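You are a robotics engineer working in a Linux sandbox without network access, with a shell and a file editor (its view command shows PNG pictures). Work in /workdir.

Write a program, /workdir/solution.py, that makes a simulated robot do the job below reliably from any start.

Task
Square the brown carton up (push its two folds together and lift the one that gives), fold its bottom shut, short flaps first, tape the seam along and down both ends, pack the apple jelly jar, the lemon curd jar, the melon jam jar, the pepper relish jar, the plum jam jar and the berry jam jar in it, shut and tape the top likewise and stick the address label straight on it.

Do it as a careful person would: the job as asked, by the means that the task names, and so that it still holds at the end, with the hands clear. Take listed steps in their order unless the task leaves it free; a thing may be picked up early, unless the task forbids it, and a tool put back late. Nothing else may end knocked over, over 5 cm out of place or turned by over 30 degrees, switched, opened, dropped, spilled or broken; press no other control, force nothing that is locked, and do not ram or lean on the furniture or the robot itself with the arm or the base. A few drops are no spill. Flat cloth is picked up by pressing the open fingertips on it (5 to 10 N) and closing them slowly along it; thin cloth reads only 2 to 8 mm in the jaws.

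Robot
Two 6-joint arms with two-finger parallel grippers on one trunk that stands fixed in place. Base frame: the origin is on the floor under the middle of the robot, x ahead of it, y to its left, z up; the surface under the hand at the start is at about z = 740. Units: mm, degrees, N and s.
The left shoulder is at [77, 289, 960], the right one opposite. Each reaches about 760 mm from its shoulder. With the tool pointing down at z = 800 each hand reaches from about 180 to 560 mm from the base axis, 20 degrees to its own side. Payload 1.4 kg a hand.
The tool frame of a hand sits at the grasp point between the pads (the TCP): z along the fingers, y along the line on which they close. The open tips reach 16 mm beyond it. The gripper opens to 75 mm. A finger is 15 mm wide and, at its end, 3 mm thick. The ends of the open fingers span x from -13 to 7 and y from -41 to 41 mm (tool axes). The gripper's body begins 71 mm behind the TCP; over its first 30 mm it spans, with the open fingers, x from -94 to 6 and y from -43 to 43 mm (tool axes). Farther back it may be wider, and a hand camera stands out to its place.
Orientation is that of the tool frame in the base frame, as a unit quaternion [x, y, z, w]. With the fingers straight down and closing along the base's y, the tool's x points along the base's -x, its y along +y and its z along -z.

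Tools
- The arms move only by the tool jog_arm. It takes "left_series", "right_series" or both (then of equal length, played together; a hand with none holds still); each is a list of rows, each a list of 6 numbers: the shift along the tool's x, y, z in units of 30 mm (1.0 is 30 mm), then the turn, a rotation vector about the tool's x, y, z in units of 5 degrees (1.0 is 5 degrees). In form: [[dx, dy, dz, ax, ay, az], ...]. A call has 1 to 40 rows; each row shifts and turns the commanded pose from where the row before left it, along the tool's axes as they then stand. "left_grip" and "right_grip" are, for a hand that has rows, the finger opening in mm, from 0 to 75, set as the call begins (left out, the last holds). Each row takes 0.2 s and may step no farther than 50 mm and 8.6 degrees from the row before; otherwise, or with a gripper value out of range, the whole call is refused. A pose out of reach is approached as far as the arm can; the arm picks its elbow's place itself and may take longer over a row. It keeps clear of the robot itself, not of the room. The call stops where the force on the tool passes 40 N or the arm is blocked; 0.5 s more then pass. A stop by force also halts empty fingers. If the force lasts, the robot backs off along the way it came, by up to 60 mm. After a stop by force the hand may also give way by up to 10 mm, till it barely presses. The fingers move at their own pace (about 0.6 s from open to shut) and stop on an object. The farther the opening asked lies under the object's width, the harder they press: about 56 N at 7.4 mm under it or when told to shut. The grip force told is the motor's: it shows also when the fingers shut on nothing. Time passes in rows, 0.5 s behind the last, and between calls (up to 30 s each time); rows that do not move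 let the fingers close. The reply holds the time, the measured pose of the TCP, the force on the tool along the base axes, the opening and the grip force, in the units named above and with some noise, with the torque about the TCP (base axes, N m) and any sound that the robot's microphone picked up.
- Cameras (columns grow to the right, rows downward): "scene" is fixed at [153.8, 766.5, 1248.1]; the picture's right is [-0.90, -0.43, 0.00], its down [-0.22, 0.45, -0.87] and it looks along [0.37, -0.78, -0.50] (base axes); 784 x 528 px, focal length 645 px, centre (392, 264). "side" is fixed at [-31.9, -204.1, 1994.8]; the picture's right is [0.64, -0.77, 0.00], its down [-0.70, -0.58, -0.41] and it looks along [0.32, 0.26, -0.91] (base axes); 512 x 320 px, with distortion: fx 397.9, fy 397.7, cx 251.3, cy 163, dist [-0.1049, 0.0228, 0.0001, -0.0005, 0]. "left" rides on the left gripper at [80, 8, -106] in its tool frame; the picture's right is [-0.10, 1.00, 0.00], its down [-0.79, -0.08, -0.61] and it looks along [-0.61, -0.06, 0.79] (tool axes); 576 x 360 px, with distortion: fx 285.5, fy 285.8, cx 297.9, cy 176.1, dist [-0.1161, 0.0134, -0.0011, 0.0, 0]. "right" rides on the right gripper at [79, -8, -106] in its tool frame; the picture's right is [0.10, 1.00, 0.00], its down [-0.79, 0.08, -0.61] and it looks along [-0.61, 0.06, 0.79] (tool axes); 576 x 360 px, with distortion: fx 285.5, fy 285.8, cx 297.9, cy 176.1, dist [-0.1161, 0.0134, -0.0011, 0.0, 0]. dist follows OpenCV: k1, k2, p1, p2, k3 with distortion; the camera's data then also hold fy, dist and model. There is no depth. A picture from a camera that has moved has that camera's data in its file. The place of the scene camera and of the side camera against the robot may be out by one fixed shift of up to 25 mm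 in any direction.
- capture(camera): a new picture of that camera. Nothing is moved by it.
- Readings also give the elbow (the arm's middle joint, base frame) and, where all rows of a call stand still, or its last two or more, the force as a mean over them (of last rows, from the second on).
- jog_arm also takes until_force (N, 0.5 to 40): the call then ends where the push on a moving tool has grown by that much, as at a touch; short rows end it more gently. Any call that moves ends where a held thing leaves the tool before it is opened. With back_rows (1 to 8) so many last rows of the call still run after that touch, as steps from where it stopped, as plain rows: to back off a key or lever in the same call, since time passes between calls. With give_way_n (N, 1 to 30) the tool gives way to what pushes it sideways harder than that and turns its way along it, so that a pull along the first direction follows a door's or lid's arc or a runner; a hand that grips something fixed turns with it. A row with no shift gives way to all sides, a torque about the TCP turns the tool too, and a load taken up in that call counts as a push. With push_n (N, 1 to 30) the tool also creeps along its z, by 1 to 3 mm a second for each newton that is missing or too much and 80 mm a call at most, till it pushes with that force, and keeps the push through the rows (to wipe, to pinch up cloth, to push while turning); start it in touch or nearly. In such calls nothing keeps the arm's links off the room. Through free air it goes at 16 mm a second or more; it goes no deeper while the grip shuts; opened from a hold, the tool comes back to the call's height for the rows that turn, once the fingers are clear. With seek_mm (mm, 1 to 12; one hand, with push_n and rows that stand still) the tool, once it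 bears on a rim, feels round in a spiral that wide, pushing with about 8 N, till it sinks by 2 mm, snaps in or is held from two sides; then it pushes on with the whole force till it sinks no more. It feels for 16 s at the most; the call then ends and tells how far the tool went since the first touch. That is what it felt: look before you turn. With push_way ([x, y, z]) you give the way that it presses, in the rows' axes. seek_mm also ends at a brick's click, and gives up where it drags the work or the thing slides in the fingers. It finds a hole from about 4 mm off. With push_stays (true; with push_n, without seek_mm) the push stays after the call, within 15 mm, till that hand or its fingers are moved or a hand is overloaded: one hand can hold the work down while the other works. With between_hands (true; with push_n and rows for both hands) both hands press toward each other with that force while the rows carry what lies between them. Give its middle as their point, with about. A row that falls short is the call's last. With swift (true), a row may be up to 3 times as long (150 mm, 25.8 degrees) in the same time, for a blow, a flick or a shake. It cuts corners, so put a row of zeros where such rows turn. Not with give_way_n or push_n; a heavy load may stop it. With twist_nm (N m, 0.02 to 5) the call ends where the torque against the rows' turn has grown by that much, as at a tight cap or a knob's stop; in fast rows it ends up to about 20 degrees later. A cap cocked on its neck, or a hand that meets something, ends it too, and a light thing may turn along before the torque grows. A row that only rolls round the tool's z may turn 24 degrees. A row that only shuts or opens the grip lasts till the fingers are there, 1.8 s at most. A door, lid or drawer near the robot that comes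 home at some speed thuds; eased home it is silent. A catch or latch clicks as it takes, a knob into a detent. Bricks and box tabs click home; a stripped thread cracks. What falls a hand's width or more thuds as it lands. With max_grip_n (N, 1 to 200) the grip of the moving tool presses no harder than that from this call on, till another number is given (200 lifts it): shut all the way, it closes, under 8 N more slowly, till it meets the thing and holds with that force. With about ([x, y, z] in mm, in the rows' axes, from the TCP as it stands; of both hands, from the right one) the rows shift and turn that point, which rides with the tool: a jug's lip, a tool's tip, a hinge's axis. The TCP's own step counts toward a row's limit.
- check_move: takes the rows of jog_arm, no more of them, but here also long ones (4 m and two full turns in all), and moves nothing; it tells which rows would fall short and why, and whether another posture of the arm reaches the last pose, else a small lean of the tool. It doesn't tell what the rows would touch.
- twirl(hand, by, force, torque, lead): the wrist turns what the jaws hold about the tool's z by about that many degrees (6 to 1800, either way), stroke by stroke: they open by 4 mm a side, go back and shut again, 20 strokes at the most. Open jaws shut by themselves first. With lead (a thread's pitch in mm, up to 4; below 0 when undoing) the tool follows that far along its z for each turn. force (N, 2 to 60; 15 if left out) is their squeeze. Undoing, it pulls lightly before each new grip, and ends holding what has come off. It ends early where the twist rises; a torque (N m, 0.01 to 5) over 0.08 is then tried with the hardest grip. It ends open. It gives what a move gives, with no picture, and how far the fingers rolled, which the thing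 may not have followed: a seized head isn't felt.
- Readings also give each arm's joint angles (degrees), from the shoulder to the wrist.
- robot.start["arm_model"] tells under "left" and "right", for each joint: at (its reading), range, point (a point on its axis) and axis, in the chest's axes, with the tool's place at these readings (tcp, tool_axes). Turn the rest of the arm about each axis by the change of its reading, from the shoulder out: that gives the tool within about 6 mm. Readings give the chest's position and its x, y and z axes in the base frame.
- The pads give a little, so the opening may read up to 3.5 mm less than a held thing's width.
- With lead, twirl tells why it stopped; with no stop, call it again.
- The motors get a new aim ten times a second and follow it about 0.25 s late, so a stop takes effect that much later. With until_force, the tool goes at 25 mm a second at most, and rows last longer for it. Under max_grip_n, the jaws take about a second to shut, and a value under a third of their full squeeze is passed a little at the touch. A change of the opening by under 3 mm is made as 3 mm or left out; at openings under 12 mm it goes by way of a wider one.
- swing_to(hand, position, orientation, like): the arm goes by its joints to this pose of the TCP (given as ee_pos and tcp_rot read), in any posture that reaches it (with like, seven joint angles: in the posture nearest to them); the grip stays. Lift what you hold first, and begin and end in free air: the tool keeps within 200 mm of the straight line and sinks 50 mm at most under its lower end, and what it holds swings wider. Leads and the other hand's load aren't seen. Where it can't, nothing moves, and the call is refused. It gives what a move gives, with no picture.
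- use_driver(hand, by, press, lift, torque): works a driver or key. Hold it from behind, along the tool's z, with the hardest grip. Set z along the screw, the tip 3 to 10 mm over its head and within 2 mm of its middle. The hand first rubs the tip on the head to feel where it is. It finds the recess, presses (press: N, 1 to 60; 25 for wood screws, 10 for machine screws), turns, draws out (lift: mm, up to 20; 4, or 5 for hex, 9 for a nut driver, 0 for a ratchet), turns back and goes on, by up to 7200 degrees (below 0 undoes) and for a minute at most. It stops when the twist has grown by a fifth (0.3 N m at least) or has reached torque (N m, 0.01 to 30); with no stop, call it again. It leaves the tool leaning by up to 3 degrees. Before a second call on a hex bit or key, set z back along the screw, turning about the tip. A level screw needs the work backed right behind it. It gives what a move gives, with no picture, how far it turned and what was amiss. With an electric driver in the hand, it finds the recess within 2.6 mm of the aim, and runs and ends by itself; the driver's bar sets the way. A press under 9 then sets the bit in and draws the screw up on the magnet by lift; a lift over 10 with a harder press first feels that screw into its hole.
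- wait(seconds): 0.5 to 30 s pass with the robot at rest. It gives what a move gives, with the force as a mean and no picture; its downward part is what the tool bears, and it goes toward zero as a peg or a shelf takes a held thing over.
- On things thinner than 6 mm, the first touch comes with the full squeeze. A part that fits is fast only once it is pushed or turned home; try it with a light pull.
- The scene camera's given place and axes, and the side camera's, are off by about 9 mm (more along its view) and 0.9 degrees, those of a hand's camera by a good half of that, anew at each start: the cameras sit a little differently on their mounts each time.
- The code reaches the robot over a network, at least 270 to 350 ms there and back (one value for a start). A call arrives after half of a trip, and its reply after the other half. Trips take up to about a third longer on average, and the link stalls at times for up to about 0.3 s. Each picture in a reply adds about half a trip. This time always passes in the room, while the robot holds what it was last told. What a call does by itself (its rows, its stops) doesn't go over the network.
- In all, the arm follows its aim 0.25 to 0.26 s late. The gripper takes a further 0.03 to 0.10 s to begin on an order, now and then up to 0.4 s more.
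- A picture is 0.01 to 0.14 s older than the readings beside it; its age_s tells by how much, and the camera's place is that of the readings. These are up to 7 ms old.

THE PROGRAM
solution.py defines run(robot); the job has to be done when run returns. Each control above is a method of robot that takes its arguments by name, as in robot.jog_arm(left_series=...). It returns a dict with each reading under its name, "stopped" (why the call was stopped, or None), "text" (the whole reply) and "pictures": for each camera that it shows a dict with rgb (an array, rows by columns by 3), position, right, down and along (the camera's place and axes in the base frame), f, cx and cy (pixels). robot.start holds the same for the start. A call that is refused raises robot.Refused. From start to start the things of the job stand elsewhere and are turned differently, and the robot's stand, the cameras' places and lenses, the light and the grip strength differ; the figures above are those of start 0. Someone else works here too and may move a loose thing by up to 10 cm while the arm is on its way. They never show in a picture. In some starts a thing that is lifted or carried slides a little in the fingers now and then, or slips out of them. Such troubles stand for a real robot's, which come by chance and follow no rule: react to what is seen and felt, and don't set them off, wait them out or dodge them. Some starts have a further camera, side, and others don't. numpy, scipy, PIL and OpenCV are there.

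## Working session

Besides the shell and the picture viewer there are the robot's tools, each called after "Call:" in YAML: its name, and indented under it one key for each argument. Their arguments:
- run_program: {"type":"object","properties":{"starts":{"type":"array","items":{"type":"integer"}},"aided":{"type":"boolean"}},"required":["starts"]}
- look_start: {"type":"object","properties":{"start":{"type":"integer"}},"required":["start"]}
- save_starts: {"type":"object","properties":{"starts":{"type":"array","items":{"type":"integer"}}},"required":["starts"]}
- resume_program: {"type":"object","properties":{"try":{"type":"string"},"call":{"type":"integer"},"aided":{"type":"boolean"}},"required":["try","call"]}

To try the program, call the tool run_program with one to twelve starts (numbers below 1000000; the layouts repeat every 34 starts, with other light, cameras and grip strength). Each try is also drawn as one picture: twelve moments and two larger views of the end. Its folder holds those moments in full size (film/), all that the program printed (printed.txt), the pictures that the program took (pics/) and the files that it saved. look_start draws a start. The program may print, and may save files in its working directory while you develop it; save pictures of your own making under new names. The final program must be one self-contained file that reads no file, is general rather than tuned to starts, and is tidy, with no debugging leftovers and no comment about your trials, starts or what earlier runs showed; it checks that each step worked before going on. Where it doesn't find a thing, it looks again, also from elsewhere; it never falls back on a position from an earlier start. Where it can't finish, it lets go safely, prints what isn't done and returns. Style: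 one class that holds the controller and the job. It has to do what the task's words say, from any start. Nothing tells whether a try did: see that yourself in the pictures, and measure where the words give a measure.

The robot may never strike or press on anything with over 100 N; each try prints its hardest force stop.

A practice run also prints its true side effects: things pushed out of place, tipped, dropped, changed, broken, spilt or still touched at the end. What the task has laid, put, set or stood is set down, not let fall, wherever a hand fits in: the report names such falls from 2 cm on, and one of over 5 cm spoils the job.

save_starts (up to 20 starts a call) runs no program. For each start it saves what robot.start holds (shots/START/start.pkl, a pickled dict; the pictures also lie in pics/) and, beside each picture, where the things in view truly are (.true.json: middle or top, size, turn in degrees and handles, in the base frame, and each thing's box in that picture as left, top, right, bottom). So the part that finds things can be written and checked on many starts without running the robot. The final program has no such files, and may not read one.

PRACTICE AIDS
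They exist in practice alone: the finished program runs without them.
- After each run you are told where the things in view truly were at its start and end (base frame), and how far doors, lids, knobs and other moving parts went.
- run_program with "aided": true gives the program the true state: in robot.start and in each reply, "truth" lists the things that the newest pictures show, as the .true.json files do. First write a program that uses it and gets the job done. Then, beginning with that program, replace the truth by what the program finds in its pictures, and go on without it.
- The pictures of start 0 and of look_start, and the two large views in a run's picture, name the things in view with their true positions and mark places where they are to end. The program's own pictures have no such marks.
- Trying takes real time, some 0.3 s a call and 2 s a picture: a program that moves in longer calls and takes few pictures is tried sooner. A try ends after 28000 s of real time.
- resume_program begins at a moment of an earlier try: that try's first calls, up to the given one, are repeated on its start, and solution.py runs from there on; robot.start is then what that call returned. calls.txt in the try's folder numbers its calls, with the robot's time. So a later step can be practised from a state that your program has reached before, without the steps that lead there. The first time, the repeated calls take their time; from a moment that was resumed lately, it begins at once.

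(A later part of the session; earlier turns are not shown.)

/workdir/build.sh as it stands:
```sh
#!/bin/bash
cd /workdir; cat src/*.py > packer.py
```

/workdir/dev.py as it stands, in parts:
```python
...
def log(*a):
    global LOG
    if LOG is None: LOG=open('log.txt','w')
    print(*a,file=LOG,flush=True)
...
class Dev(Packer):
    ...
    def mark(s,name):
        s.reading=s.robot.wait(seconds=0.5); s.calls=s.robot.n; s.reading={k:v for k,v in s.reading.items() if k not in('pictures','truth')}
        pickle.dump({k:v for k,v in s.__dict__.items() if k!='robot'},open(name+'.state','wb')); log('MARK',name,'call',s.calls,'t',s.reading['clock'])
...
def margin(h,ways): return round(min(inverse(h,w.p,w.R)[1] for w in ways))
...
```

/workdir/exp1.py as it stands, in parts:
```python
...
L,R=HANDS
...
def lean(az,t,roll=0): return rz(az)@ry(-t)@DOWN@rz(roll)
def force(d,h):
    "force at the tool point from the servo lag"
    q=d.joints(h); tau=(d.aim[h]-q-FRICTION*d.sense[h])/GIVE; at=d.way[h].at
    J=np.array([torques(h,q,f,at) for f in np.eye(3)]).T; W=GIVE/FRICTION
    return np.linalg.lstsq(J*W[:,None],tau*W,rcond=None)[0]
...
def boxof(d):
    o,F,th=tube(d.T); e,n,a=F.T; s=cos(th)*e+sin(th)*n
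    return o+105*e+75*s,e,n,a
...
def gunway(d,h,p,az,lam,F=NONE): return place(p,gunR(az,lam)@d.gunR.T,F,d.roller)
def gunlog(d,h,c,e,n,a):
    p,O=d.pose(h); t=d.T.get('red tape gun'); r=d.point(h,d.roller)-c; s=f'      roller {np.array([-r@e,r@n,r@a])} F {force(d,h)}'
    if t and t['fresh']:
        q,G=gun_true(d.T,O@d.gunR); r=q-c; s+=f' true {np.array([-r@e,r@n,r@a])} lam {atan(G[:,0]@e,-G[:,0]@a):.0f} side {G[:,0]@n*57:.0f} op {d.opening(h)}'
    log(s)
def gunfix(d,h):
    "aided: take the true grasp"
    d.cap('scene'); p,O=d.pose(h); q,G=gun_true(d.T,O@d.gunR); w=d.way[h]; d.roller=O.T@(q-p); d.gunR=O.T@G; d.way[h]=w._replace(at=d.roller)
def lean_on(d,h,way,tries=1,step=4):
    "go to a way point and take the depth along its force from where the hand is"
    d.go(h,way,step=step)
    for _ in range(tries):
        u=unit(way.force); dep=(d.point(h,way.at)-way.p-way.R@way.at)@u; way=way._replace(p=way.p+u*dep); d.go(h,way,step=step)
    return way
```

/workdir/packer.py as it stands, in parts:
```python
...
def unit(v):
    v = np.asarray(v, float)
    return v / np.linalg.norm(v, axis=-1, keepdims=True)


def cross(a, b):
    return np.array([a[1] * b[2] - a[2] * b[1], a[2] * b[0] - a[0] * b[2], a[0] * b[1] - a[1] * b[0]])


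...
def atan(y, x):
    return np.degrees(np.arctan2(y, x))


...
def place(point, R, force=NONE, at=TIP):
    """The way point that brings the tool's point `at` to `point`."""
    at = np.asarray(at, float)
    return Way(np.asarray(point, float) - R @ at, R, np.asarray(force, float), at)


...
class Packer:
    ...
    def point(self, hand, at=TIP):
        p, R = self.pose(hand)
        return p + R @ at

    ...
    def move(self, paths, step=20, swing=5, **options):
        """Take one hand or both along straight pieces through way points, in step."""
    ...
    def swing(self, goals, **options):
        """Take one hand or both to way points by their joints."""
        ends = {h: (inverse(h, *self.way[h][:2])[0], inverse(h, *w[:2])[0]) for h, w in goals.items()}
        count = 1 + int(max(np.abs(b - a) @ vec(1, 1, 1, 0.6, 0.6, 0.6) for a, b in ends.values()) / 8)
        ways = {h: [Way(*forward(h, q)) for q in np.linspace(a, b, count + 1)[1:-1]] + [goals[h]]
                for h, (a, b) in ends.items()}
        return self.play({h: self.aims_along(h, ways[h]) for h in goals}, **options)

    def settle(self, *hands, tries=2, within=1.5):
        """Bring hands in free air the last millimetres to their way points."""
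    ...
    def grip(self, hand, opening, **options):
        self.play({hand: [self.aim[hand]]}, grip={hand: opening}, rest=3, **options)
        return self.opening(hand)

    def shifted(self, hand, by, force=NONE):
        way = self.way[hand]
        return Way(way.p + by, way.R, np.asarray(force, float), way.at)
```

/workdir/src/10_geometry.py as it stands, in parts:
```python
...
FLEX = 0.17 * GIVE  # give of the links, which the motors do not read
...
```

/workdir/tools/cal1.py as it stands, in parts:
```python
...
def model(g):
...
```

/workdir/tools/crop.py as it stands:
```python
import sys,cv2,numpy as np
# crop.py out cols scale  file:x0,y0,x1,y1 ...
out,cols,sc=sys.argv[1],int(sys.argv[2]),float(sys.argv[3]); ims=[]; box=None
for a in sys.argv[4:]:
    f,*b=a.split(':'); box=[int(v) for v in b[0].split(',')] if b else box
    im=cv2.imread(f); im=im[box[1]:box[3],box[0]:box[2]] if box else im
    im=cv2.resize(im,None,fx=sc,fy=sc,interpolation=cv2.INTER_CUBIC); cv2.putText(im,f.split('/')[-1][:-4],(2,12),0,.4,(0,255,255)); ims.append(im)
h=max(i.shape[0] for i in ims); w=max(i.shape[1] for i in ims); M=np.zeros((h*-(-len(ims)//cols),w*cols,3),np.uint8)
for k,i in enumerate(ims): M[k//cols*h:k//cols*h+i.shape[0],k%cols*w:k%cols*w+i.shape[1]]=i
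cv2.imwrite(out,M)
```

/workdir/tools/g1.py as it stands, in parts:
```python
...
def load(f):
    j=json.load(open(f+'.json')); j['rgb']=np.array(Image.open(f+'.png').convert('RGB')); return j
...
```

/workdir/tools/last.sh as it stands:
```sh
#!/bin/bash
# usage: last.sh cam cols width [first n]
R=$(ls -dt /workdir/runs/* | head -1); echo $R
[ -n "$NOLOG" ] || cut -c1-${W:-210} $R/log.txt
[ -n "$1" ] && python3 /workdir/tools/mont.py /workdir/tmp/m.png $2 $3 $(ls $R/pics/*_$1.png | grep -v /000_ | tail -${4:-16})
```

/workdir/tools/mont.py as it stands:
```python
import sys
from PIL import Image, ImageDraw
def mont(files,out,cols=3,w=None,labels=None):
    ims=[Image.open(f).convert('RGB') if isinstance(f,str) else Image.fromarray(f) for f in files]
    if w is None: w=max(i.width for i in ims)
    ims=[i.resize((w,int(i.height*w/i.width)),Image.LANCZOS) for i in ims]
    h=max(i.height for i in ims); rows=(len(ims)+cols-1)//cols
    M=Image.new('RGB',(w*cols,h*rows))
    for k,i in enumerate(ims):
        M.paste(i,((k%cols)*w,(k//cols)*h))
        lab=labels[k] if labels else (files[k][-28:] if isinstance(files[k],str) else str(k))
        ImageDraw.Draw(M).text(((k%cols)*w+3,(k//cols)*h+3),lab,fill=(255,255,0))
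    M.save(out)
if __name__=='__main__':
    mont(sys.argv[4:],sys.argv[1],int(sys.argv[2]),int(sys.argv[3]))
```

```bash
cd /workdir
cat > solution.py <<'EOF'
import sys; sys.path.insert(0,'/workdir')
from exp1 import *
@safe
def run(robot):
    d=Dev(robot,'059_start0/low'); c,e,n,a=boxof(d); az=atan(-e[1],-e[0])
    def at(s,h,lam,F=NONE,y=0): return gunway(d,L,c-e*s+a*h+n*y,az,lam,F)
    def see(t,cams=('scene',)): d.see(t,cams); gunlog(d,L,c,e,n,a)
    d.go(L,at(230,30,30),at(260,110,15),step=10); see('snap',('scene','side'))
    d.go(R,d.shifted(R,[0,0,0]),d.shifted(R,[0,-10,60]),step=8)
    O=lean(az-102,73,-100)
    def hold(h,F=NONE): return place(c-e*5-n*57+a*(54+h),O,F)
    log(margin(R,[hold(60),hold(0)])); d.swing({R:hold(70)},grip={R:0}); d.go(R,hold(25),exact=True); d.go(R,hold(0,-a*2),step=5); w=lean_on(d,R,hold(0,-a*3),2); w=lean_on(d,R,w._replace(force=-a*9)); see('hold',('scene','side')); log(force(d,R),d.point(R)-c,w.p+w.R@w.at-c)
    hold=w
    d.go(L,at(150,110,15,y=15),at(0,100,15,y=15),at(-150,100,10)); d.go(L,at(-145,10,10),exact=True); gunfix(d,L); d.go(L,at(-135,8,10),exact=True); see('near',('scene','side')); d.mark('near')
    def both(w,**k): d.move({L:[w],R:[hold._replace(force=-a*9-e*(w.force@e)*.5)]},**k)
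    both(at(-121,8,10,-e*1.5),step=3); see('touch')
    both(at(-121,8,10,-e*4.5),step=3); see('press')
    both(at(-121,25,10,-e*4.5),step=3); see('up')
    both(at(-121,42,10,-e*4.5),step=3); see('up')
    both(at(-123,42,10),step=3); d.go(L,at(-128,74,14),at(-100,74,18),step=5); see('over',('scene','side'))
    d.go(L,at(-97,65,18,-a*2),at(-97,65,18,-a*5),step=3); see('top')
    for s in (-50,0,50,88): d.go(L,at(s,65,18,-a*5),step=6); see(s)
    d.go(L,at(92,67,18),at(105,75,25),at(130,70,40),at(132,38,50),step=5); see('round')
    both(at(121,36,50,e*1.5),step=3); both(at(121,36,50,e*4.5),step=3); see('press'); both(at(121,8,50,e*4.5),step=3); see('down'); both(at(123,8,50),step=3)
    d.go(L,at(230,30,30),at(260,110,15),step=10); see('snap',('scene','side'))
    d.go(R,d.shifted(R,[0,0,0]),d.shifted(R,[0,0,60]),step=8); d.swing({R:place([330,-250,1000],lean(20,35))}); see('free',('scene','side','right')); d.mark('taped')
EOF
cat > tools/brief.sh <<'EOF'
#!/bin/bash
cd /workdir; W=${W:-220} tools/last.sh | sed 's/ tilt=90.*//' | tr -d '\n' | sed 's/T /\nT /g; s/  */ /g'; echo
EOF
chmod +x tools/brief.sh
```

```text
(no output)
```

Call:
resume_program:
  try: "059_start0"
  call: 394
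  aided: true

```text
start 0: the program ran to its end; ended at 783 s after 64 calls; force stops 0; side effects: parcel gun is still touched; picture: runs/063_start0/film.png
truly, at the start (base frame, mm): brown carton middle [380.0, 230.0, 742.0], turned -90.0 degrees; apple jelly jar middle [265.0, -85.0, 761.0], turned -99.0 degrees; brown carton inside top [335.0, 230.0, 818.0], turned -90.0 degrees; lemon curd jar middle [234.0, -181.0, 761.0], turned -174.0 degrees; melon jam jar middle [347.0, -85.0, 761.0], turned -81.0 degrees; pepper relish jar middle [356.0, -225.0, 761.0], turned -9.0 degrees; plum jam jar middle [450.0, -66.0, 761.0], turned -143.0 degrees; berry jam jar middle [552.0, 11.0, 761.0], turned 52.0 degrees; address label middle [550.0, -160.0, 815.0], turned -90.0 degrees; brown carton back bottom flap middle [291.0, 80.0, 751.0], turned to 0.0 degrees (shut 90.0, open 0.0); brown carton back wall middle [380.0, 80.0, 751.0], turned to 178.0 degrees (shut 90.0, open 0.0); brown carton right bottom flap middle [295.0, 50.0, 744.0], turned to -0.0 degrees (shut 90.0, open 0.0); brown carton right wall middle [380.0, 50.0, 744.0], turned to 2.0 degrees (shut 90.0, open 0.0); brown carton front bottom flap middle [291.0, 230.0, 742.0], turned to 0.0 degrees (shut 90.0, open 0.0); brown carton back top flap middle [469.0, 80.0, 751.0], turned to 0.0 degrees (shut 90.0, open 0.0); brown carton left bottom flap middle [295.0, 260.0, 748.0], turned to 0.0 degrees (shut 90.0, open 0.0)
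truly, at the end (base frame, mm): brown carton middle [329.0, 20.0, 866.0], turned -79.0 degrees; apple jelly jar middle [265.0, -85.0, 761.0], turned -99.0 degrees; brown carton inside top [404.0, 35.0, 911.0], turned -79.0 degrees; lemon curd jar middle [234.0, -181.0, 761.0], turned -174.0 degrees; melon jam jar middle [355.0, -401.0, 761.0], turned -136.0 degrees; pepper relish jar middle [356.0, -225.0, 761.0], turned -9.0 degrees; plum jam jar middle [454.0, -405.0, 761.0], turned 171.0 degrees; berry jam jar middle [556.0, -376.0, 761.0], turned 9.0 degrees; address label middle [550.0, -159.0, 815.0], turned -90.0 degrees; red tape gun middle [361.0, 275.0, 1124.0], turned -77.0 degrees; brown carton right wall middle [425.0, -73.0, 866.0], turned to 87.4 degrees (shut 90.0, open 0.0); brown carton right bottom flap middle [419.0, -36.0, 913.0], turned to 89.7 degrees (shut 90.0, open 0.0); brown carton front bottom flap middle [366.0, 27.0, 917.0], turned to 90.0 degrees (shut 90.0, open 0.0); brown carton right top flap middle [425.0, -73.0, 782.0], turned to 0.8 degrees (shut 90.0, open 0.0); brown carton back bottom flap middle [443.0, 36.0, 917.0], turned to 89.8 degrees (shut 90.0, open 0.0); brown carton left bottom flap middle [390.0, 99.0, 913.0], turned to 89.7 degrees (shut 90.0, open 0.0)
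truly, parts that move: brown carton back bottom flap turns from 90 (shut) to 0 (open) degrees: 0 at the start, 0 to 90.3 on the way, 89.8 at the end; brown carton back wall turns from 90 (shut) to 0 (open) degrees: 178 at the start, 92.6 to 178 on the way, 92.6 at the end; brown carton right bottom flap turns from 90 (shut) to 0 (open) degrees: -0 at the start, -0 to 90 on the way, 89.7 at the end; brown carton right wall turns from 90 (shut) to 0 (open) degrees: 2 at the start, 2 to 87.5 on the way, 87.4 at the end; brown carton front bottom flap turns from 90 (shut) to 0 (open) degrees: 0 at the start, 0 to 90.3 on the way, 90 at the end; brown carton back top flap turns from 90 (shut) to 0 (open) degrees: 0 at the start, 0 to 0 on the way, 0 at the end; brown carton left bottom flap turns from 90 (shut) to 0 (open) degrees: 0 at the start, 0 to 90 on the way, 89.7 at the end; brown carton right top flap turns from 90 (shut) to 0 (open) degrees: 0.9 at the start, 0.8 to 0.9 on the way, 0.8 at the end
```

```bash
cd /workdir; tools/brief.sh; R=$(ls -dt runs/* | head -1); python3 tools/crop.py tmp/m.png 6 0.8 $(ls $R/pics/*_scene.png | sed 's/$/:370,0,690,350/');  python3 tools/crop.py tmp/m2.png 3 2.5 $(ls $R/pics/*_side.png | sed 's/$/:190,80,390,260/')
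```

```text
/workdir/runs/063_start0resumed 059_start0/low drift [array([0., 0., 0.]), array([0., 0., 0.])] !! 395 ['heard: snap']
T snap root=[327.0, 20.0, 866.0] yaw=-81.0 roller [259.5 2.2 108. ] F [-2.8 0.2 6.7] true [269.7 -5.2 111. ] lam 14 side 0 op 21.820
T hold root=[327.0, 21.0, 866.0] yaw=-81.0 roller [260.1 1.8 110.5] F [-2.2 -0. 6.3] true [268.2 -4.5 114.9] lam 14 side 1 op 21.8[ 2.4 0.8 -8.6] [-57. -4.6 54. ] [-57.1 -3.7 55.9] UNREACH left [ 439.1 -105.2 1172.1] [ 62.3 48.4 12. 66.9 154.8 48.6] -18 UNREACH left [ 439. -104.3 1154.1] [ 62.3 49.8 12. 65.5 154.8 48.6] -6
T near root=[328.0, 21.0, 866.0] yaw=-81.0 roller [-135.1 0.3 8.5] F [-0.1 -0.2 4.4] true [-136.2 -0.9 6.7] lam 10 side -0 op 21.8MARK near call 419 t 710.9
T touch root=[328.0, 21.0, 866.0] yaw=-81.0 roller [-123.8 0.3 8.9] F [-0.5 1.5 4.9] true [-119.2 0. 6.1] lam 9 side -0 op 21.8 !! 422 ['heard: rip']
T press root=[327.0, 21.0, 866.0] yaw=-81.0 roller [-130.2 -1.3 10. ] F [-1.2 5. 5.2] true [-121. -0.2 5.6] lam 10 side -0 op 21.8 !! 424 ['heard: rip']
T up root=[328.0, 21.0, 866.0] yaw=-78.0 roller [-125.7 -1.4 34. ] F [-0.3 4.5 4.1] true [-114.1 -1. 31.1] lam 9 side -0 op 21.8 !! 426 ['heard: rip']
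T up root=[328.0, 21.0, 866.0] yaw=-78.0 roller [-125.5 -0.9 50.6] F [-0.5 4.6 3.8] true [-114.7 -0.4 46.8] lam 9 side 0 op 21.8
T over root=[328.0, 21.0, 866.0] yaw=-78.0 roller [-97.4 -0.6 76.1] F [-0.5 0.2 4.7] true [-100.1 -2. 74.7] lam 18 side -0 op 21.8 !! 432 ['heard: rip']
T top root=[328.0, 21.0, 866.0] yaw=-78.0 roller [-99.4 -1.6 72.7] F [ 0.3 0. -1.2] true [-95.7 -6.9 64.7] lam 17 side -1 op 21.8 !! 434 ['heard: rip']
T -50 root=[328.0, 21.0, 866.0] yaw=-78.0 roller [-52.8 -0.9 71.4] F [-0.1 0.2 -0.6] true [-50.2 -6.8 65. ] lam 17 side -1 op 21.8 !! 436 ['heard: rip, rip']
T 0 root=[328.0, 21.0, 866.0] yaw=-78.0 roller [-4.5 -0.7 71.4] F [-0.5 0.6 0.2] true [-5.1 -6.1 65.1] lam 19 side -1 op 21.8 !! 438 ['heard: rip, rip']
T 50 root=[328.0, 21.0, 866.0] yaw=-78.0 roller [47.1 -0.2 71.3] F [-0.2 0.3 -0.7] true [48. -6.8 65.4] lam 18 side -1 op 21.8 !! 440 ['heard: rip']
T 88 root=[328.0, 21.0, 866.0] yaw=-78.0 roller [84.4 0.4 71.5] F [-0.6 0.5 -0.1] true [86.5 -6.9 65.5] lam 18 side -1 op 21.8
T round root=[328.0, 21.0, 866.0] yaw=-78.0 roller [134.7 0.9 42.1] F [-2.6 2.1 5.8] true [126.5 0.3 43.3] lam 49 side 1 op 21.8
T press root=[328.0, 21.0, 866.0] yaw=-78.0 roller [135.8 10. 36.9] F [ 0.8 -5.8 3.4] true [126.5 10.5 38.8] lam 48 side 3 op 21.8 !! 447 ['heard: rip']
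T down root=[329.0, 20.0, 866.0] yaw=-79.0 roller [133.7 9.4 7.3] F [ 1. -5.6 3.4] true [124.1 10.7 6.6] lam 48 side 2 op 21.8 !! 450 ['heard: snap']
T snap root=[329.0, 20.0, 866.0] yaw=-79.0 roller [262.3 2.7 110.2] F [-3.1 -0.1 7. ] true [265.6 -4.2 108.1] lam 14 side 1 op 21.8
T free root=[329.0, 20.0, 866.0] yaw=-79.0 roller [262.3 2.3 112.1] F [-2.5 -0.1 6.7] true [266.3 -1.2 110.2] lam 14 side 1 op 21.8MARK taped call 458 t 782.9
```

View /workdir/tmp/m.png

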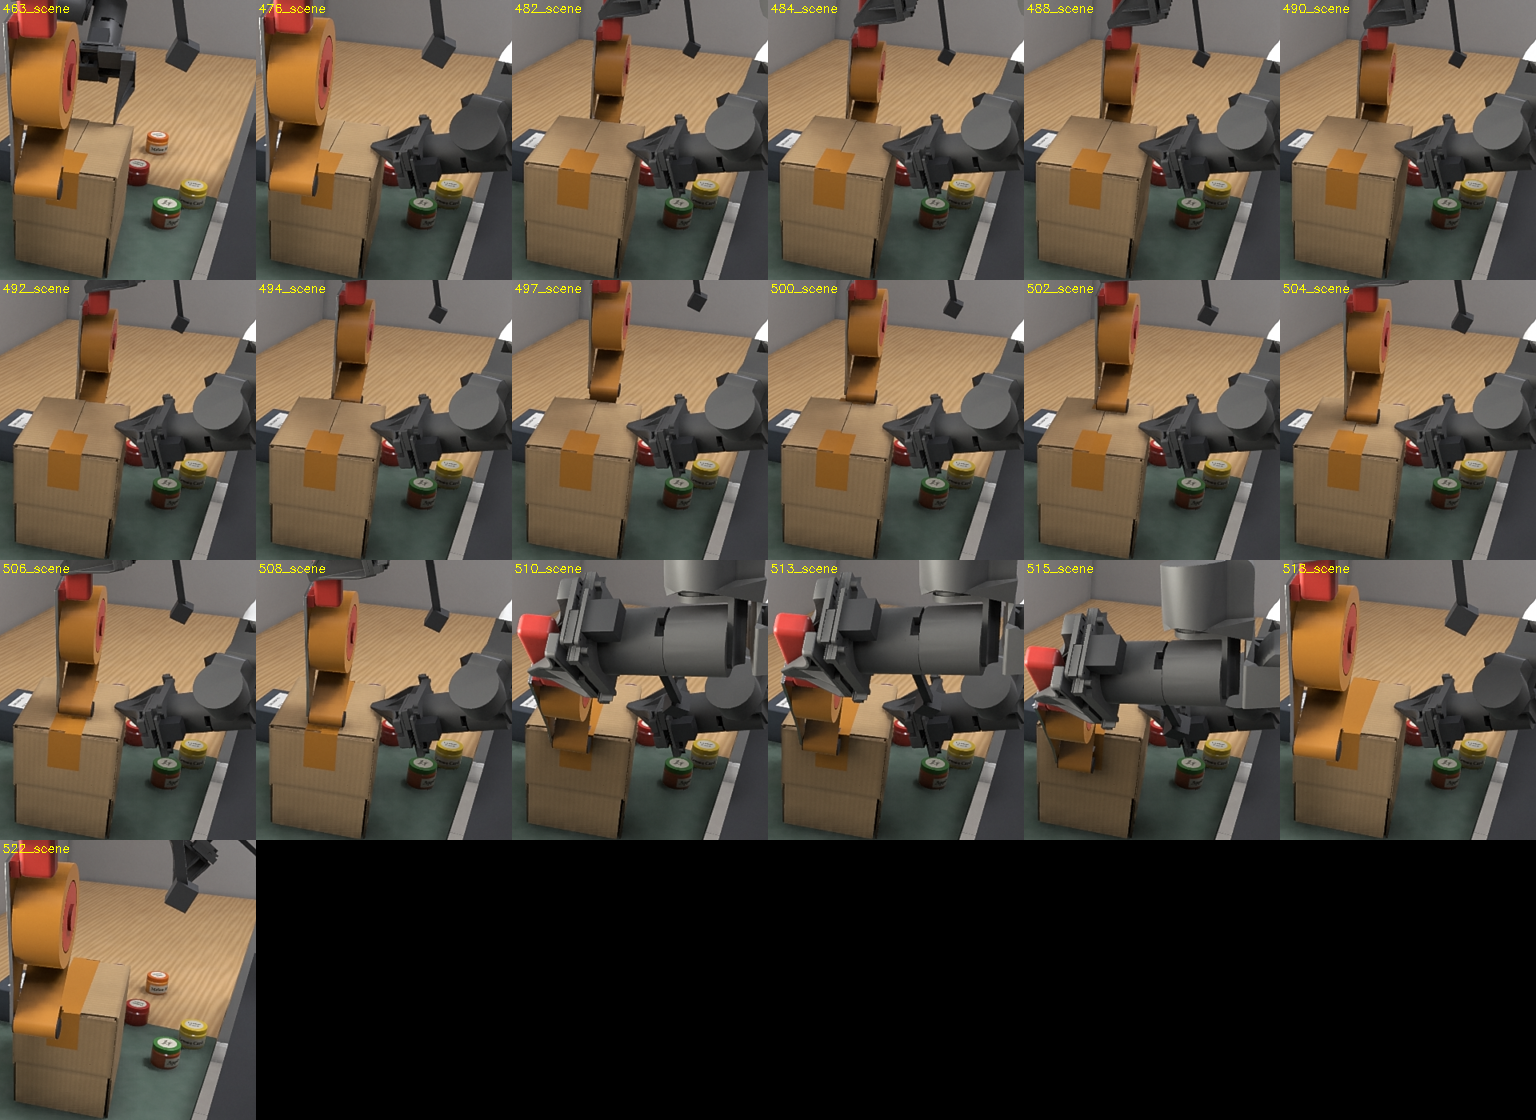

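```bash
cd /workdir
sed -i 's/^FLEX = .*/FLEX = np.array([0.12, 0.12, 0.12, 0.2, 0.2, 0.2])  # give of the links, which the motors do not read/' src/10_geometry.py; ./build.sh
R=runs/063_start0/pics; python3 tools/crop.py tmp/m.png 3 2.5 $(ls $R/*_side.png | tail -1):190,80,390,260 $(ls $R/*_right.png | tail -1):300,0,576,200 $(ls $R/*_scene.png | tail -1):370,110,570,310
```

```text
(no output)
```

View /workdir/tmp/m.png

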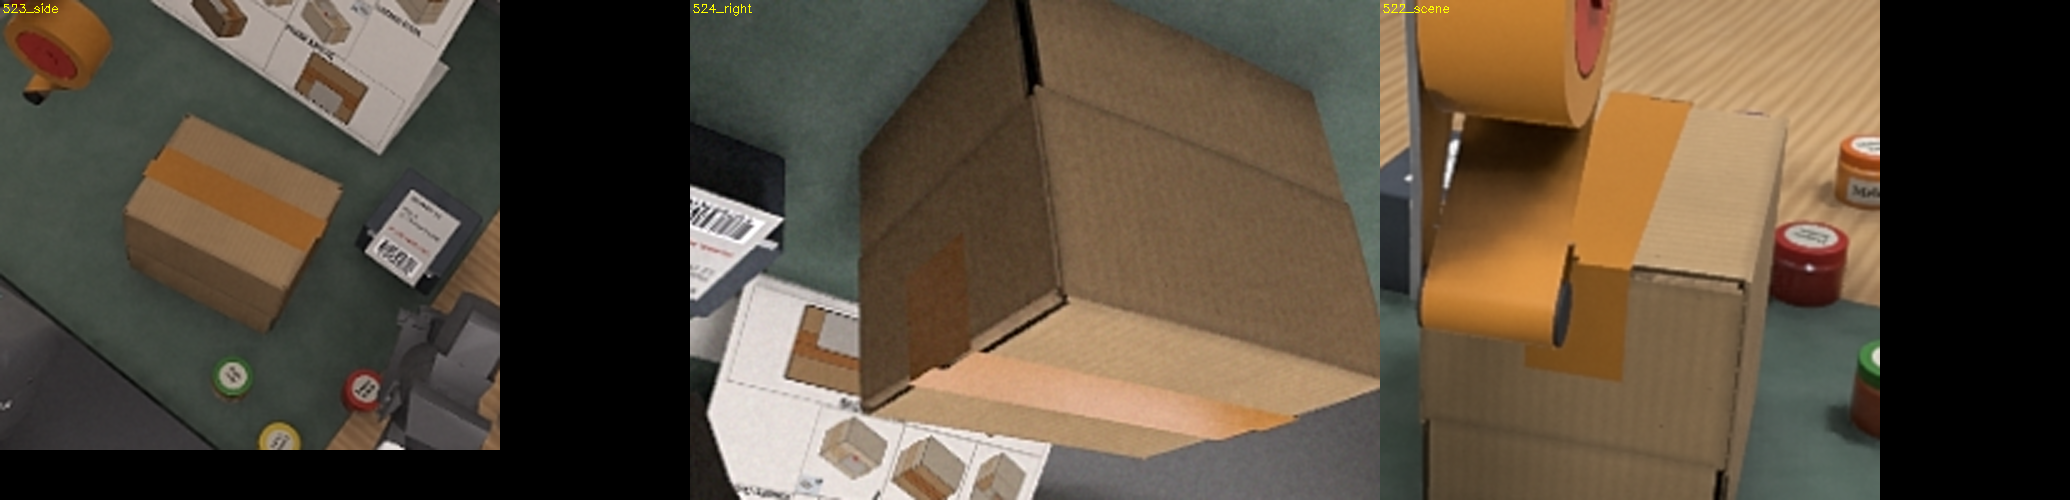

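```bash
cd /workdir; cat > tmp/flip.py <<'EOF'
import sys; sys.path.insert(0,'/workdir')
from exp1 import *
def sq(h,P,e,beta,al=35,F=0,off=0):
    n=cross(Z,e); u=-Z*cos(beta)+n*sin(beta); i=e*SIDE[h]; z=i*cos(al)+u*sin(al); x=-i*sin(al)+u*cos(al)
    return place(P-i*(109+off),np.column_stack([x,cross(z,x),z]),i*F,at=vec(-3,0,16))
if __name__=='__main__':
  for x in (380,420,460):
    for z in (800,866,900):
        print(x,z,[(b,[margin(h,[sq(h,vec(x,30,z),-Y,b)]) for h in HANDS]) for b in (-30,-15,0,45,75,90,105)])
EOF
python3 tmp/flip.py
```

```text
380 800 [(-30, [25, 28]), (-15, [32, 32]), (0, [33, 36]), (45, [14, 17]), (75, [-40, -36]), (90, [-59, -52]), (105, [-69, -61])]
380 866 [(-30, [14, 27]), (-15, [32, 32]), (0, [33, 36]), (45, [16, 18]), (75, [-22, -19]), (90, [-52, -44]), (105, [-68, -59])]
380 900 [(-30, [8, 21]), (-15, [26, 32]), (0, [33, 36]), (45, [19, 21]), (75, [-5, -4]), (90, [-43, -35]), (105, [-64, -55])]
420 800 [(-30, [17, 27]), (-15, [32, 32]), (0, [33, 36]), (45, [24, 26]), (75, [-26, -23]), (90, [-46, -41]), (105, [-58, -52])]
420 866 [(-30, [6, 19]), (-15, [27, 32]), (0, [33, 36]), (45, [25, 27]), (75, [-9, -8]), (90, [-37, -32]), (105, [-55, -48])]
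420 900 [(-30, [0, 12]), (-15, [21, 32]), (0, [33, 36]), (45, [28, 29]), (75, [4, 3]), (90, [-29, -24]), (105, [-51, -43])]
460 800 [(-30, [6, 18]), (-15, [28, 30]), (0, [33, 35]), (45, [33, 36]), (75, [-14, -13]), (90, [-35, -31]), (105, [-48, -43])]
460 866 [(-30, [-5, 7]), (-15, [20, 27]), (0, [33, 35]), (45, [35, 36]), (75, [1, 1]), (90, [-26, -22]), (105, [-44, -38])]
460 900 [(-30, [-11, 0]), (-15, [14, 25]), (0, [33, 35]), (45, [35, 38]), (75, [11, 10]), (90, [-18, -15]), (105, [-40, -34])]
```

```bash
cd /workdir; cat >> exp1.py <<'EOF'
def sq(h,P,e,beta,al=35,F=0,off=0):
    n=cross(Z,e); u=-Z*cos(beta)+n*sin(beta); i=e*SIDE[h]; z=i*cos(al)+u*sin(al); x=-i*sin(al)+u*cos(al)
    return place(P-i*(109+off),np.column_stack([x,cross(z,x),z]),i*F,at=vec(-5,0,17))
EOF
cat > solution.py <<'EOF'
import sys; sys.path.insert(0,'/workdir')
from exp1 import *
@safe
def run(robot):
    d=Dev(robot,'063_start0/taped')
    G=rz(-41); T=ry(-15)@DOWN@rz(180); p=vec(398,463,769)+G@[-65,-17,-8]; O=G@T
    d.swing({L:Way(p+Z*130,O)}); d.go(L,Way(p+Z*20,O),exact=True); d.load[L]=(0,NONE); d.go(L,Way(p,O),step=4); d.holding=None; d.grip(L,75); d.go(L,Way(p+Z*130,O)); d.see('gun down',('scene','left')); log(d.T['red tape gun'])
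    d.swing({L:place([350,330,960],lean(-40,35))}); d.mark('nogun')
    for k in (0,1):
        d.see('look',('scene','side')); c,e,n,a=boxof(d); e=unit(e*[1,1,0]); log(c,e,a)
        P=c-a*(0,20)[k]
        log([margin(h,[sq(h,P,e,58)]) for h in HANDS])
        d.move({h:[Way(w.p+Z*40,w.R),w] for h in HANDS for w in [sq(h,P,e,58,off=30)]},grip={L:40,R:40}); d.settle(L,R)
        d.move({h:[sq(h,P,e,58,off=3),sq(h,P,e,58,F=4.5)] for h in HANDS},step=4); d.see('squeeze'); log([(d.point(h)-P,force(d,h)) for h in HANDS])
        Q=vec(410,40,(819,814)[k]); top=(902,872)[k]
        def at(t,z,F=4.5):
            az=atan(e[1],e[0])*(1-t)-90*t; M=P*(1-t)+Q*t; M[2]=z
            return {h:[sq(h,M,rz(az)[:,0],58-90*t,F=F)] for h in HANDS}
        for t,z in ((0,P[2]+20),(.2,top),(.45,top+5),(.7,top-10),(1,Q[2]+15),(1,Q[2]-4)):
            d.move(at(t,z),step=8,swing=3); d.see((t,z)); log([force(d,h) for h in HANDS])
        d.move(at(1,Q[2]-2,0),step=4); d.move({h:[sq(h,Q,-Y,-32,off=30),sq(h,Q+Z*50,-Y,0,off=50)] for h in HANDS},step=8); d.see('free'); d.mark(f'flip{k}')
EOF
```

```text
(no output)
```

Call:
resume_program:
  try: "063_start0"
  call: 458
  aided: true

```text
start 0: the program ran to its end; ended at 825 s after 18 calls; force stops 0; side effects: none; picture: runs/064_start0/film.png
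truly, at the start (base frame, mm): brown carton middle [380.0, 230.0, 742.0], turned -90.0 degrees; apple jelly jar middle [265.0, -85.0, 761.0], turned -99.0 degrees; brown carton inside top [335.0, 230.0, 818.0], turned -90.0 degrees; lemon curd jar middle [234.0, -181.0, 761.0], turned -174.0 degrees; melon jam jar middle [347.0, -85.0, 761.0], turned -81.0 degrees; pepper relish jar middle [356.0, -225.0, 761.0], turned -9.0 degrees; plum jam jar middle [450.0, -66.0, 761.0], turned -143.0 degrees; berry jam jar middle [552.0, 11.0, 761.0], turned 52.0 degrees; address label middle [550.0, -160.0, 815.0], turned -90.0 degrees; brown carton back bottom flap middle [291.0, 80.0, 751.0], turned to 0.0 degrees (shut 90.0, open 0.0); brown carton back wall middle [380.0, 80.0, 751.0], turned to 178.0 degrees (shut 90.0, open 0.0); brown carton right bottom flap middle [295.0, 50.0, 744.0], turned to -0.0 degrees (shut 90.0, open 0.0); brown carton right wall middle [380.0, 50.0, 744.0], turned to 2.0 degrees (shut 90.0, open 0.0); brown carton front bottom flap middle [291.0, 230.0, 742.0], turned to 0.0 degrees (shut 90.0, open 0.0); brown carton back top flap middle [469.0, 80.0, 751.0], turned to 0.0 degrees (shut 90.0, open 0.0); brown carton left bottom flap middle [295.0, 260.0, 748.0], turned to 0.0 degrees (shut 90.0, open 0.0)
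truly, at the end (base frame, mm): brown carton middle [329.0, 20.0, 866.0], turned -79.0 degrees; apple jelly jar middle [265.0, -85.0, 761.0], turned -99.0 degrees; brown carton inside top [404.0, 35.0, 911.0], turned -79.0 degrees; lemon curd jar middle [234.0, -181.0, 761.0], turned -174.0 degrees; melon jam jar middle [355.0, -401.0, 761.0], turned -136.0 degrees; pepper relish jar middle [356.0, -225.0, 761.0], turned -9.0 degrees; plum jam jar middle [454.0, -405.0, 761.0], turned 171.0 degrees; berry jam jar middle [556.0, -376.0, 761.0], turned 9.0 degrees; address label middle [550.0, -159.0, 815.0], turned -90.0 degrees; brown carton left wall middle [384.0, 137.0, 866.0], turned to 87.4 degrees (shut 90.0, open 0.0); brown carton right wall middle [425.0, -73.0, 866.0], turned to 87.4 degrees (shut 90.0, open 0.0); brown carton left bottom flap middle [390.0, 99.0, 913.0], turned to 89.7 degrees (shut 90.0, open 0.0); brown carton right bottom flap middle [419.0, -36.0, 913.0], turned to 89.7 degrees (shut 90.0, open 0.0); brown carton left top flap middle [384.0, 137.0, 782.0], turned to -0.1 degrees (shut 90.0, open 0.0); brown carton right top flap middle [425.0, -73.0, 782.0], turned to 0.8 degrees (shut 90.0, open 0.0); brown carton front bottom flap middle [366.0, 27.0, 917.0], turned to 90.0 degrees (shut 90.0, open 0.0)
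truly, parts that move: brown carton back bottom flap turns from 90 (shut) to 0 (open) degrees: 0 at the start, 0 to 90.3 on the way, 89.8 at the end; brown carton back wall turns from 90 (shut) to 0 (open) degrees: 178 at the start, 92.6 to 178 on the way, 92.6 at the end; brown carton right bottom flap turns from 90 (shut) to 0 (open) degrees: -0 at the start, -0 to 90 on the way, 89.7 at the end; brown carton right wall turns from 90 (shut) to 0 (open) degrees: 2 at the start, 2 to 87.5 on the way, 87.4 at the end; brown carton front bottom flap turns from 90 (shut) to 0 (open) degrees: 0 at the start, 0 to 90.3 on the way, 90 at the end; brown carton back top flap turns from 90 (shut) to 0 (open) degrees: 0 at the start, 0 to 0 on the way, 0 at the end; brown carton left bottom flap turns from 90 (shut) to 0 (open) degrees: 0 at the start, 0 to 90 on the way, 89.7 at the end; brown carton right top flap turns from 90 (shut) to 0 (open) degrees: 0.8 at the start, 0.8 to 0.8 on the way, 0.8 at the end
```

```bash
cd /workdir; W=170 tools/last.sh | sed 's/ b[bw]f*=.*//; s/array//g'; R=$(ls -dt runs/* | head -1); python3 tools/crop.py tmp/m.png 7 0.6 $(ls $R/pics/*_scene.png | sed 's/$/:290,40,660,420/')
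```

```text
/workdir/runs/064_start0
resumed 063_start0/taped drift [([0. , 0.2, 0. ]), ([0., 0., 0.])]
T gun down root=[329.0, 20.0, 866.0] yaw=-79.0 tilt=90
{'name': 'red tape gun', 'centre': [393.0, 455.0, 769.0], 'size': [307.0, 125.0, 58.0], 'yaw': -42.0, 'tilt': 0, 'foot_top_z': [740.0, 798.0], 'handles': [[312.0, 504.0, 
MARK nogun call 470 t 814.2
T look root=[329.0, 20.0, 866.0] yaw=-79.0 tilt=90 fbf=90 lbf=90 ltf=-0 lw=87 rbf=90 rtf=1 rw=87
[404.2  31.5 866.1] [ 0.2 -1.  -0. ] [-0. -0.  1.]
[4, 27]
   UNREACH left [369.7 183.5 882.4] [ 11.7   3.6 174.6 -68.1  55.8 -74.5] -1
   !! 475  ['left hand out of reach, approached as far as the arm can: row 1 (row 1: joint 3 at its end (1 is at the shoulder); short by 13.0 mm and 2.0 degrees)']
T ABORT root=[329.0, 20.0, 866.0] yaw=-79.0 tilt=90 fbf=90 lbf=90 ltf=-0 lw=87 rbf=90 rtf=1 rw=87
```

View /workdir/tmp/m.png

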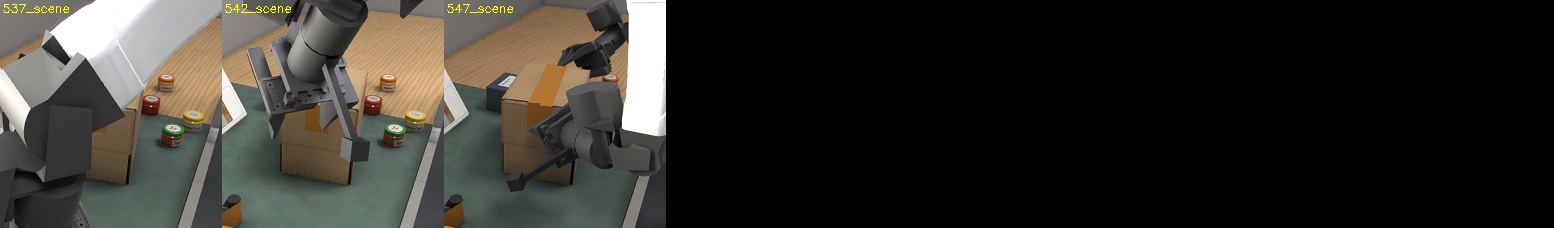

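```bash
cd /workdir; cat > tmp/flip.py <<'EOF'
import sys; sys.path.insert(0,'/workdir')
from exp1 import *
for al in (30,36,42):
  for x in (410,440,470):
    for y in (0,40):
        def m(b,z): return min(margin(h,[sq(h,vec(x,y,z),-Y,b,al=al,off=o) for o in (0,20)]) for h in HANDS)
        best=max((min(m(b,866),m(b,845),m(b-90,819),m(b-90,835)),b) for b in range(45,80,3))
        print(al,x,y,best,end=' | ')
    print()
EOF
python3 tmp/flip.py
```

```text
30 410 0 (13, 57) | 30 410 40 (8, 60) | 
30 440 0 (13, 63) | 30 440 40 (6, 66) | 
30 470 0 (12, 66) | 30 470 40 (7, 69) | 
36 410 0 (13, 60) | 36 410 40 (7, 60) | 
36 440 0 (13, 63) | 36 440 40 (7, 66) | 
36 470 0 (10, 66) | 36 470 40 (7, 69) | 
42 410 0 (12, 60) | 42 410 40 (8, 63) | 
42 440 0 (10, 63) | 42 440 40 (8, 66) | 
42 470 0 (8, 69) | 42 470 40 (6, 69) | 
```

```bash
cd /workdir; cat > solution.py <<'EOF'
import sys; sys.path.insert(0,'/workdir')
from exp1 import *
@safe
def run(robot):
    d=Dev(robot,'064_start0/nogun')
    for k,(b0,b1,up,zq,top) in enumerate(((15,15,0,866,880),(62,-28,0,819,902),(62,-28,20,814,872))):
        d.see('look',('scene','side')); c,e,n,a=boxof(d); e=unit(e*[1,1,0]); log(c,e,a)
        P=c-a*up
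        log([margin(h,[sq(h,P,e,b0)]) for h in HANDS])
        d.move({h:[sq(h,P+Z*20,e,b0/2,off=35),sq(h,P,e,b0,off=20)] for h in HANDS},grip={L:40,R:40}); d.settle(L,R)
        d.move({h:[sq(h,P,e,b0,off=3),sq(h,P,e,b0,F=4.5)] for h in HANDS},step=4); d.see('squeeze'); log([(d.point(h)-P,force(d,h)) for h in HANDS])
        Q=vec(430,0,zq)
        def at(t,z,F=4.5):
            az=atan(e[1],e[0])*(1-t)-90*t; M=P*(1-t)+Q*t; M[2]=z
            return {h:[sq(h,M,rz(az)[:,0],b0+(b1-b0)*t,F=F)] for h in HANDS}
        for t,z in ((0,P[2]+20),(.2,top),(.45,top+5),(.7,top-10),(1,Q[2]+15),(1,Q[2]-4)):
            d.move(at(t,z),step=8,swing=3)
            if k or t==1: d.see((t,z)); log([force(d,h) for h in HANDS])
        d.move(at(1,Q[2]-2,0),step=4); d.move({h:[sq(h,Q,-Y,b1,off=20),sq(h,Q+Z*30,-Y,0,off=40)] for h in HANDS},step=8); d.see('free'); d.mark(f'flip{k}')
EOF
```

```text
(no output)
```

Call:
resume_program:
  try: "064_start0"
  call: 470
  aided: true

```text
start 0: the program ran to its end; ended at 914 s after 64 calls; force stops 0; side effects: none; picture: runs/065_start0/film.png
truly, at the start (base frame, mm): brown carton middle [380.0, 230.0, 742.0], turned -90.0 degrees; apple jelly jar middle [265.0, -85.0, 761.0], turned -99.0 degrees; brown carton inside top [335.0, 230.0, 818.0], turned -90.0 degrees; lemon curd jar middle [234.0, -181.0, 761.0], turned -174.0 degrees; melon jam jar middle [347.0, -85.0, 761.0], turned -81.0 degrees; pepper relish jar middle [356.0, -225.0, 761.0], turned -9.0 degrees; plum jam jar middle [450.0, -66.0, 761.0], turned -143.0 degrees; berry jam jar middle [552.0, 11.0, 761.0], turned 52.0 degrees; address label middle [550.0, -160.0, 815.0], turned -90.0 degrees; brown carton back bottom flap middle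 [291.0, 80.0, 751.0], turned to 0.0 degrees (shut 90.0, open 0.0); brown carton back wall middle [380.0, 80.0, 751.0], turned to 178.0 degrees (shut 90.0, open 0.0); brown carton right bottom flap middle [295.0, 50.0, 744.0], turned to -0.0 degrees (shut 90.0, open 0.0); brown carton right wall middle [380.0, 50.0, 744.0], turned to 2.0 degrees (shut 90.0, open 0.0); brown carton front bottom flap middle [291.0, 230.0, 742.0], turned to 0.0 degrees (shut 90.0, open 0.0); brown carton back top flap middle [469.0, 80.0, 751.0], turned to 0.0 degrees (shut 90.0, open 0.0); brown carton left bottom flap middle [295.0, 260.0, 748.0], turned to 0.0 degrees (shut 90.0, open 0.0)
truly, at the end (base frame, mm): brown carton middle [337.0, -2.0, 866.0], turned -87.0 degrees; apple jelly jar middle [265.0, -85.0, 761.0], turned -99.0 degrees; brown carton inside top [413.0, 1.0, 911.0], turned -87.0 degrees; lemon curd jar middle [234.0, -181.0, 761.0], turned -174.0 degrees; melon jam jar middle [355.0, -401.0, 761.0], turned -136.0 degrees; pepper relish jar middle [356.0, -225.0, 761.0], turned -9.0 degrees; plum jam jar middle [454.0, -405.0, 761.0], turned 171.0 degrees; berry jam jar middle [556.0, -376.0, 761.0], turned 9.0 degrees; address label middle [550.0, -159.0, 815.0], turned -90.0 degrees; brown carton right wall middle [418.0, -109.0, 866.0], turned to 87.4 degrees (shut 90.0, open 0.0); brown carton left wall middle [409.0, 105.0, 866.0], turned to 87.4 degrees (shut 90.0, open 0.0); brown carton left top flap middle [409.0, 105.0, 782.0], turned to -0.1 degrees (shut 90.0, open 0.0); brown carton right top flap middle [418.0, -108.0, 782.0], turned to 0.7 degrees (shut 90.0, open 0.0); brown carton right bottom flap middle [418.0, -71.0, 913.0], turned to 89.7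 degrees (shut 90.0, open 0.0); brown carton left bottom flap middle [409.0, 66.0, 913.0], turned to 89.7 degrees (shut 90.0, open 0.0); label feeder middle [576.0, -159.0, 777.0], turned -90.0 degrees
truly, parts that move: brown carton back bottom flap turns from 90 (shut) to 0 (open) degrees: 0 at the start, 0 to 89.8 on the way, 89.4 at the end; brown carton back wall turns from 90 (shut) to 0 (open) degrees: 178 at the start, 92.6 to 178 on the way, 92.6 at the end; brown carton right bottom flap turns from 90 (shut) to 0 (open) degrees: -0 at the start, -0 to 89.7 on the way, 89.7 at the end; brown carton right wall turns from 90 (shut) to 0 (open) degrees: 2 at the start, 2 to 87.4 on the way, 87.4 at the end; brown carton front bottom flap turns from 90 (shut) to 0 (open) degrees: 0 at the start, 0 to 90 on the way, 89.9 at the end; brown carton back top flap turns from 90 (shut) to 0 (open) degrees: 0 at the start, 0 to 1.2 on the way, 1.2 at the end; brown carton left bottom flap turns from 90 (shut) to 0 (open) degrees: 0 at the start, 0 to 89.7 on the way, 89.7 at the end; brown carton right top flap turns from 90 (shut) to 0 (open) degrees: 0.8 at the start, 0.7 to 0.8 on the way, 0.7 at the end
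```

```bash
cd /workdir; W=170 tools/last.sh | sed 's/\(tilt=[0-9]*\).*/\1/; s/array//g' | tr -d '\n' | sed 's/T /\nT /g; s/  */ /g'; R=$(ls -dt runs/* | head -1); python3 tools/crop.py tmp/m.png 8 0.52 $(ls $R/pics/*_scene.png | sed 's/$/:290,40,660,420/')
```

```text
/workdir/runs/065_start0resumed 064_start0/nogun drift [([0.1, 0.2, 0. ]), ([-0.1, 0. , -0.2])]
T look root=[329.0, 20.0, 866.0] yaw=-79.0 tilt=90[404.1 31.9 865.8] [ 0.2 -1. -0. ] [-0. -0. 1.][33, 34]
T squeeze root=[329.0, 15.0, 866.0] yaw=-76.0 tilt=90[(([-19.4, 111.2, -1.5]), ([ 1.8, -6.6, -1.6])), (([ 24.7, -111.6, -2. ]), ([-1.6, 3.5, 1.2]))]
T (1, np.float64(881.0)) root=[336.0, -1.0, 866.0] yaw=-87.0 tilt=90[([-0.7, -5.7, 0.1]), ([-0.7, 2.9, 1.1])]
T (1, np.float64(862.0)) root=[336.0, -1.0, 866.0] yaw=-88.0 tilt=90[([-0.5, -5.6, -0.2]), ([-0.7, 3.4, 0.9])]
T free root=[336.0, -1.0, 866.0] yaw=-88.0 tilt=90MARK flip0 call 488 t 842.4
T look root=[336.0, -1.0, 866.0] yaw=-88.0 tilt=90[413.1 -1.5 866. ] [ 0. -1. 0.] [0. 0. 1.][14, 17]
T squeeze root=[342.0, -5.0, 867.0] yaw=-86.0 tilt=90[(([ 1.8, 112.9, 2. ]), ([ 4.4, -9. , -2.1])), (([ 11.1, -114.3, 1.1]), ([-3.5, 2.3, 1.4]))]
T (0, np.float64(885.9706987654446)) root=[340.0, -4.0, 887.0] yaw=-87.0 tilt=90[([ 2.9, -8.1, -1.4]), ([-5.7, 0.3, 2.5])]
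T (0.2, 902) root=[332.0, -5.0, 866.0] yaw=-87.0 tilt=90[([-1.4, -4.5, 0.1]), ([-2.5, 2.8, 1.8])]
T (0.45, 907) root=[332.0, -5.0, 866.0] yaw=-87.0 tilt=90[([-1.5, -3.9, 1.4]), ([-1.4, 3.1, 2.7])]
T (0.7, 892) root=[332.0, -4.0, 866.0] yaw=-87.0 tilt=90[([-0.8, -4.2, 1.4]), ([-0.6, 3.7, 1.9])]
T (1, np.float64(834.0)) root=[332.0, -2.0, 866.0] yaw=-87.0 tilt=90[([ 0. , -5.3, 0.8]), ([0.3, 4. , 1.5])]
T (1, np.float64(815.0)) root=[332.0, -2.0, 866.0] yaw=-87.0 tilt=90[([-0.1, -5.2, 0.5]), ([-0.8, 3.7, 1.5])]
T free root=[332.0, -2.0, 866.0] yaw=-87.0 tilt=90MARK flip1 call 511 t 878.1
T look root=[332.0, -2.0, 866.0] yaw=-87.0 tilt=90[408.4 -2.1 866. ] [ 0. -1. -0.] [ 0. -0. 1.][5, 12]
T squeeze root=[335.0, -6.0, 866.0] yaw=-86.0 tilt=90[(([ 1.7, 112.6, 0.5]), ([ 5.1, -9.5, -3. ])), (([ 13.1, -114.1, 2.6]), ([-2.1, 3.5, 0.6]))]
T (0, np.float64(865.968277893064)) root=[333.0, -5.0, 886.0] yaw=-86.0 tilt=91[([ 3. , -8. , -1.4]), ([-3.9, 1.6, 1.9])]
T (0.2, 872) root=[338.0, -8.0, 866.0] yaw=-85.0 tilt=90[([-0. , -5.6, -0.7]), ([-3.2, 2.2, 2.5])]
T (0.45, 877) root=[338.0, -6.0, 866.0] yaw=-86.0 tilt=90[([-0.4, -5. , 0.2]), ([-1.9, 2.8, 2.4])]
T (0.7, 862) root=[337.0, -4.0, 866.0] yaw=-87.0 tilt=90[([-0.4, -4.7, 1.1]), ([-0.8, 3.4, 2.1])]
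T (1, np.float64(829.0)) root=[337.0, -2.0, 866.0] yaw=-87.0 tilt=90[([-0.1, -5.3, 0.5]), ([-0.1, 4. , 1.1])]
T (1, np.float64(810.0)) root=[337.0, -2.0, 866.0] yaw=-87.0 tilt=90[([-0.4, -5.3, 0.3]), ([-1. , 3.7, 1.2])]
T free root=[337.0, -2.0, 866.0] yaw=-87.0 tilt=90MARK flip2 call 534 t 913.9
```

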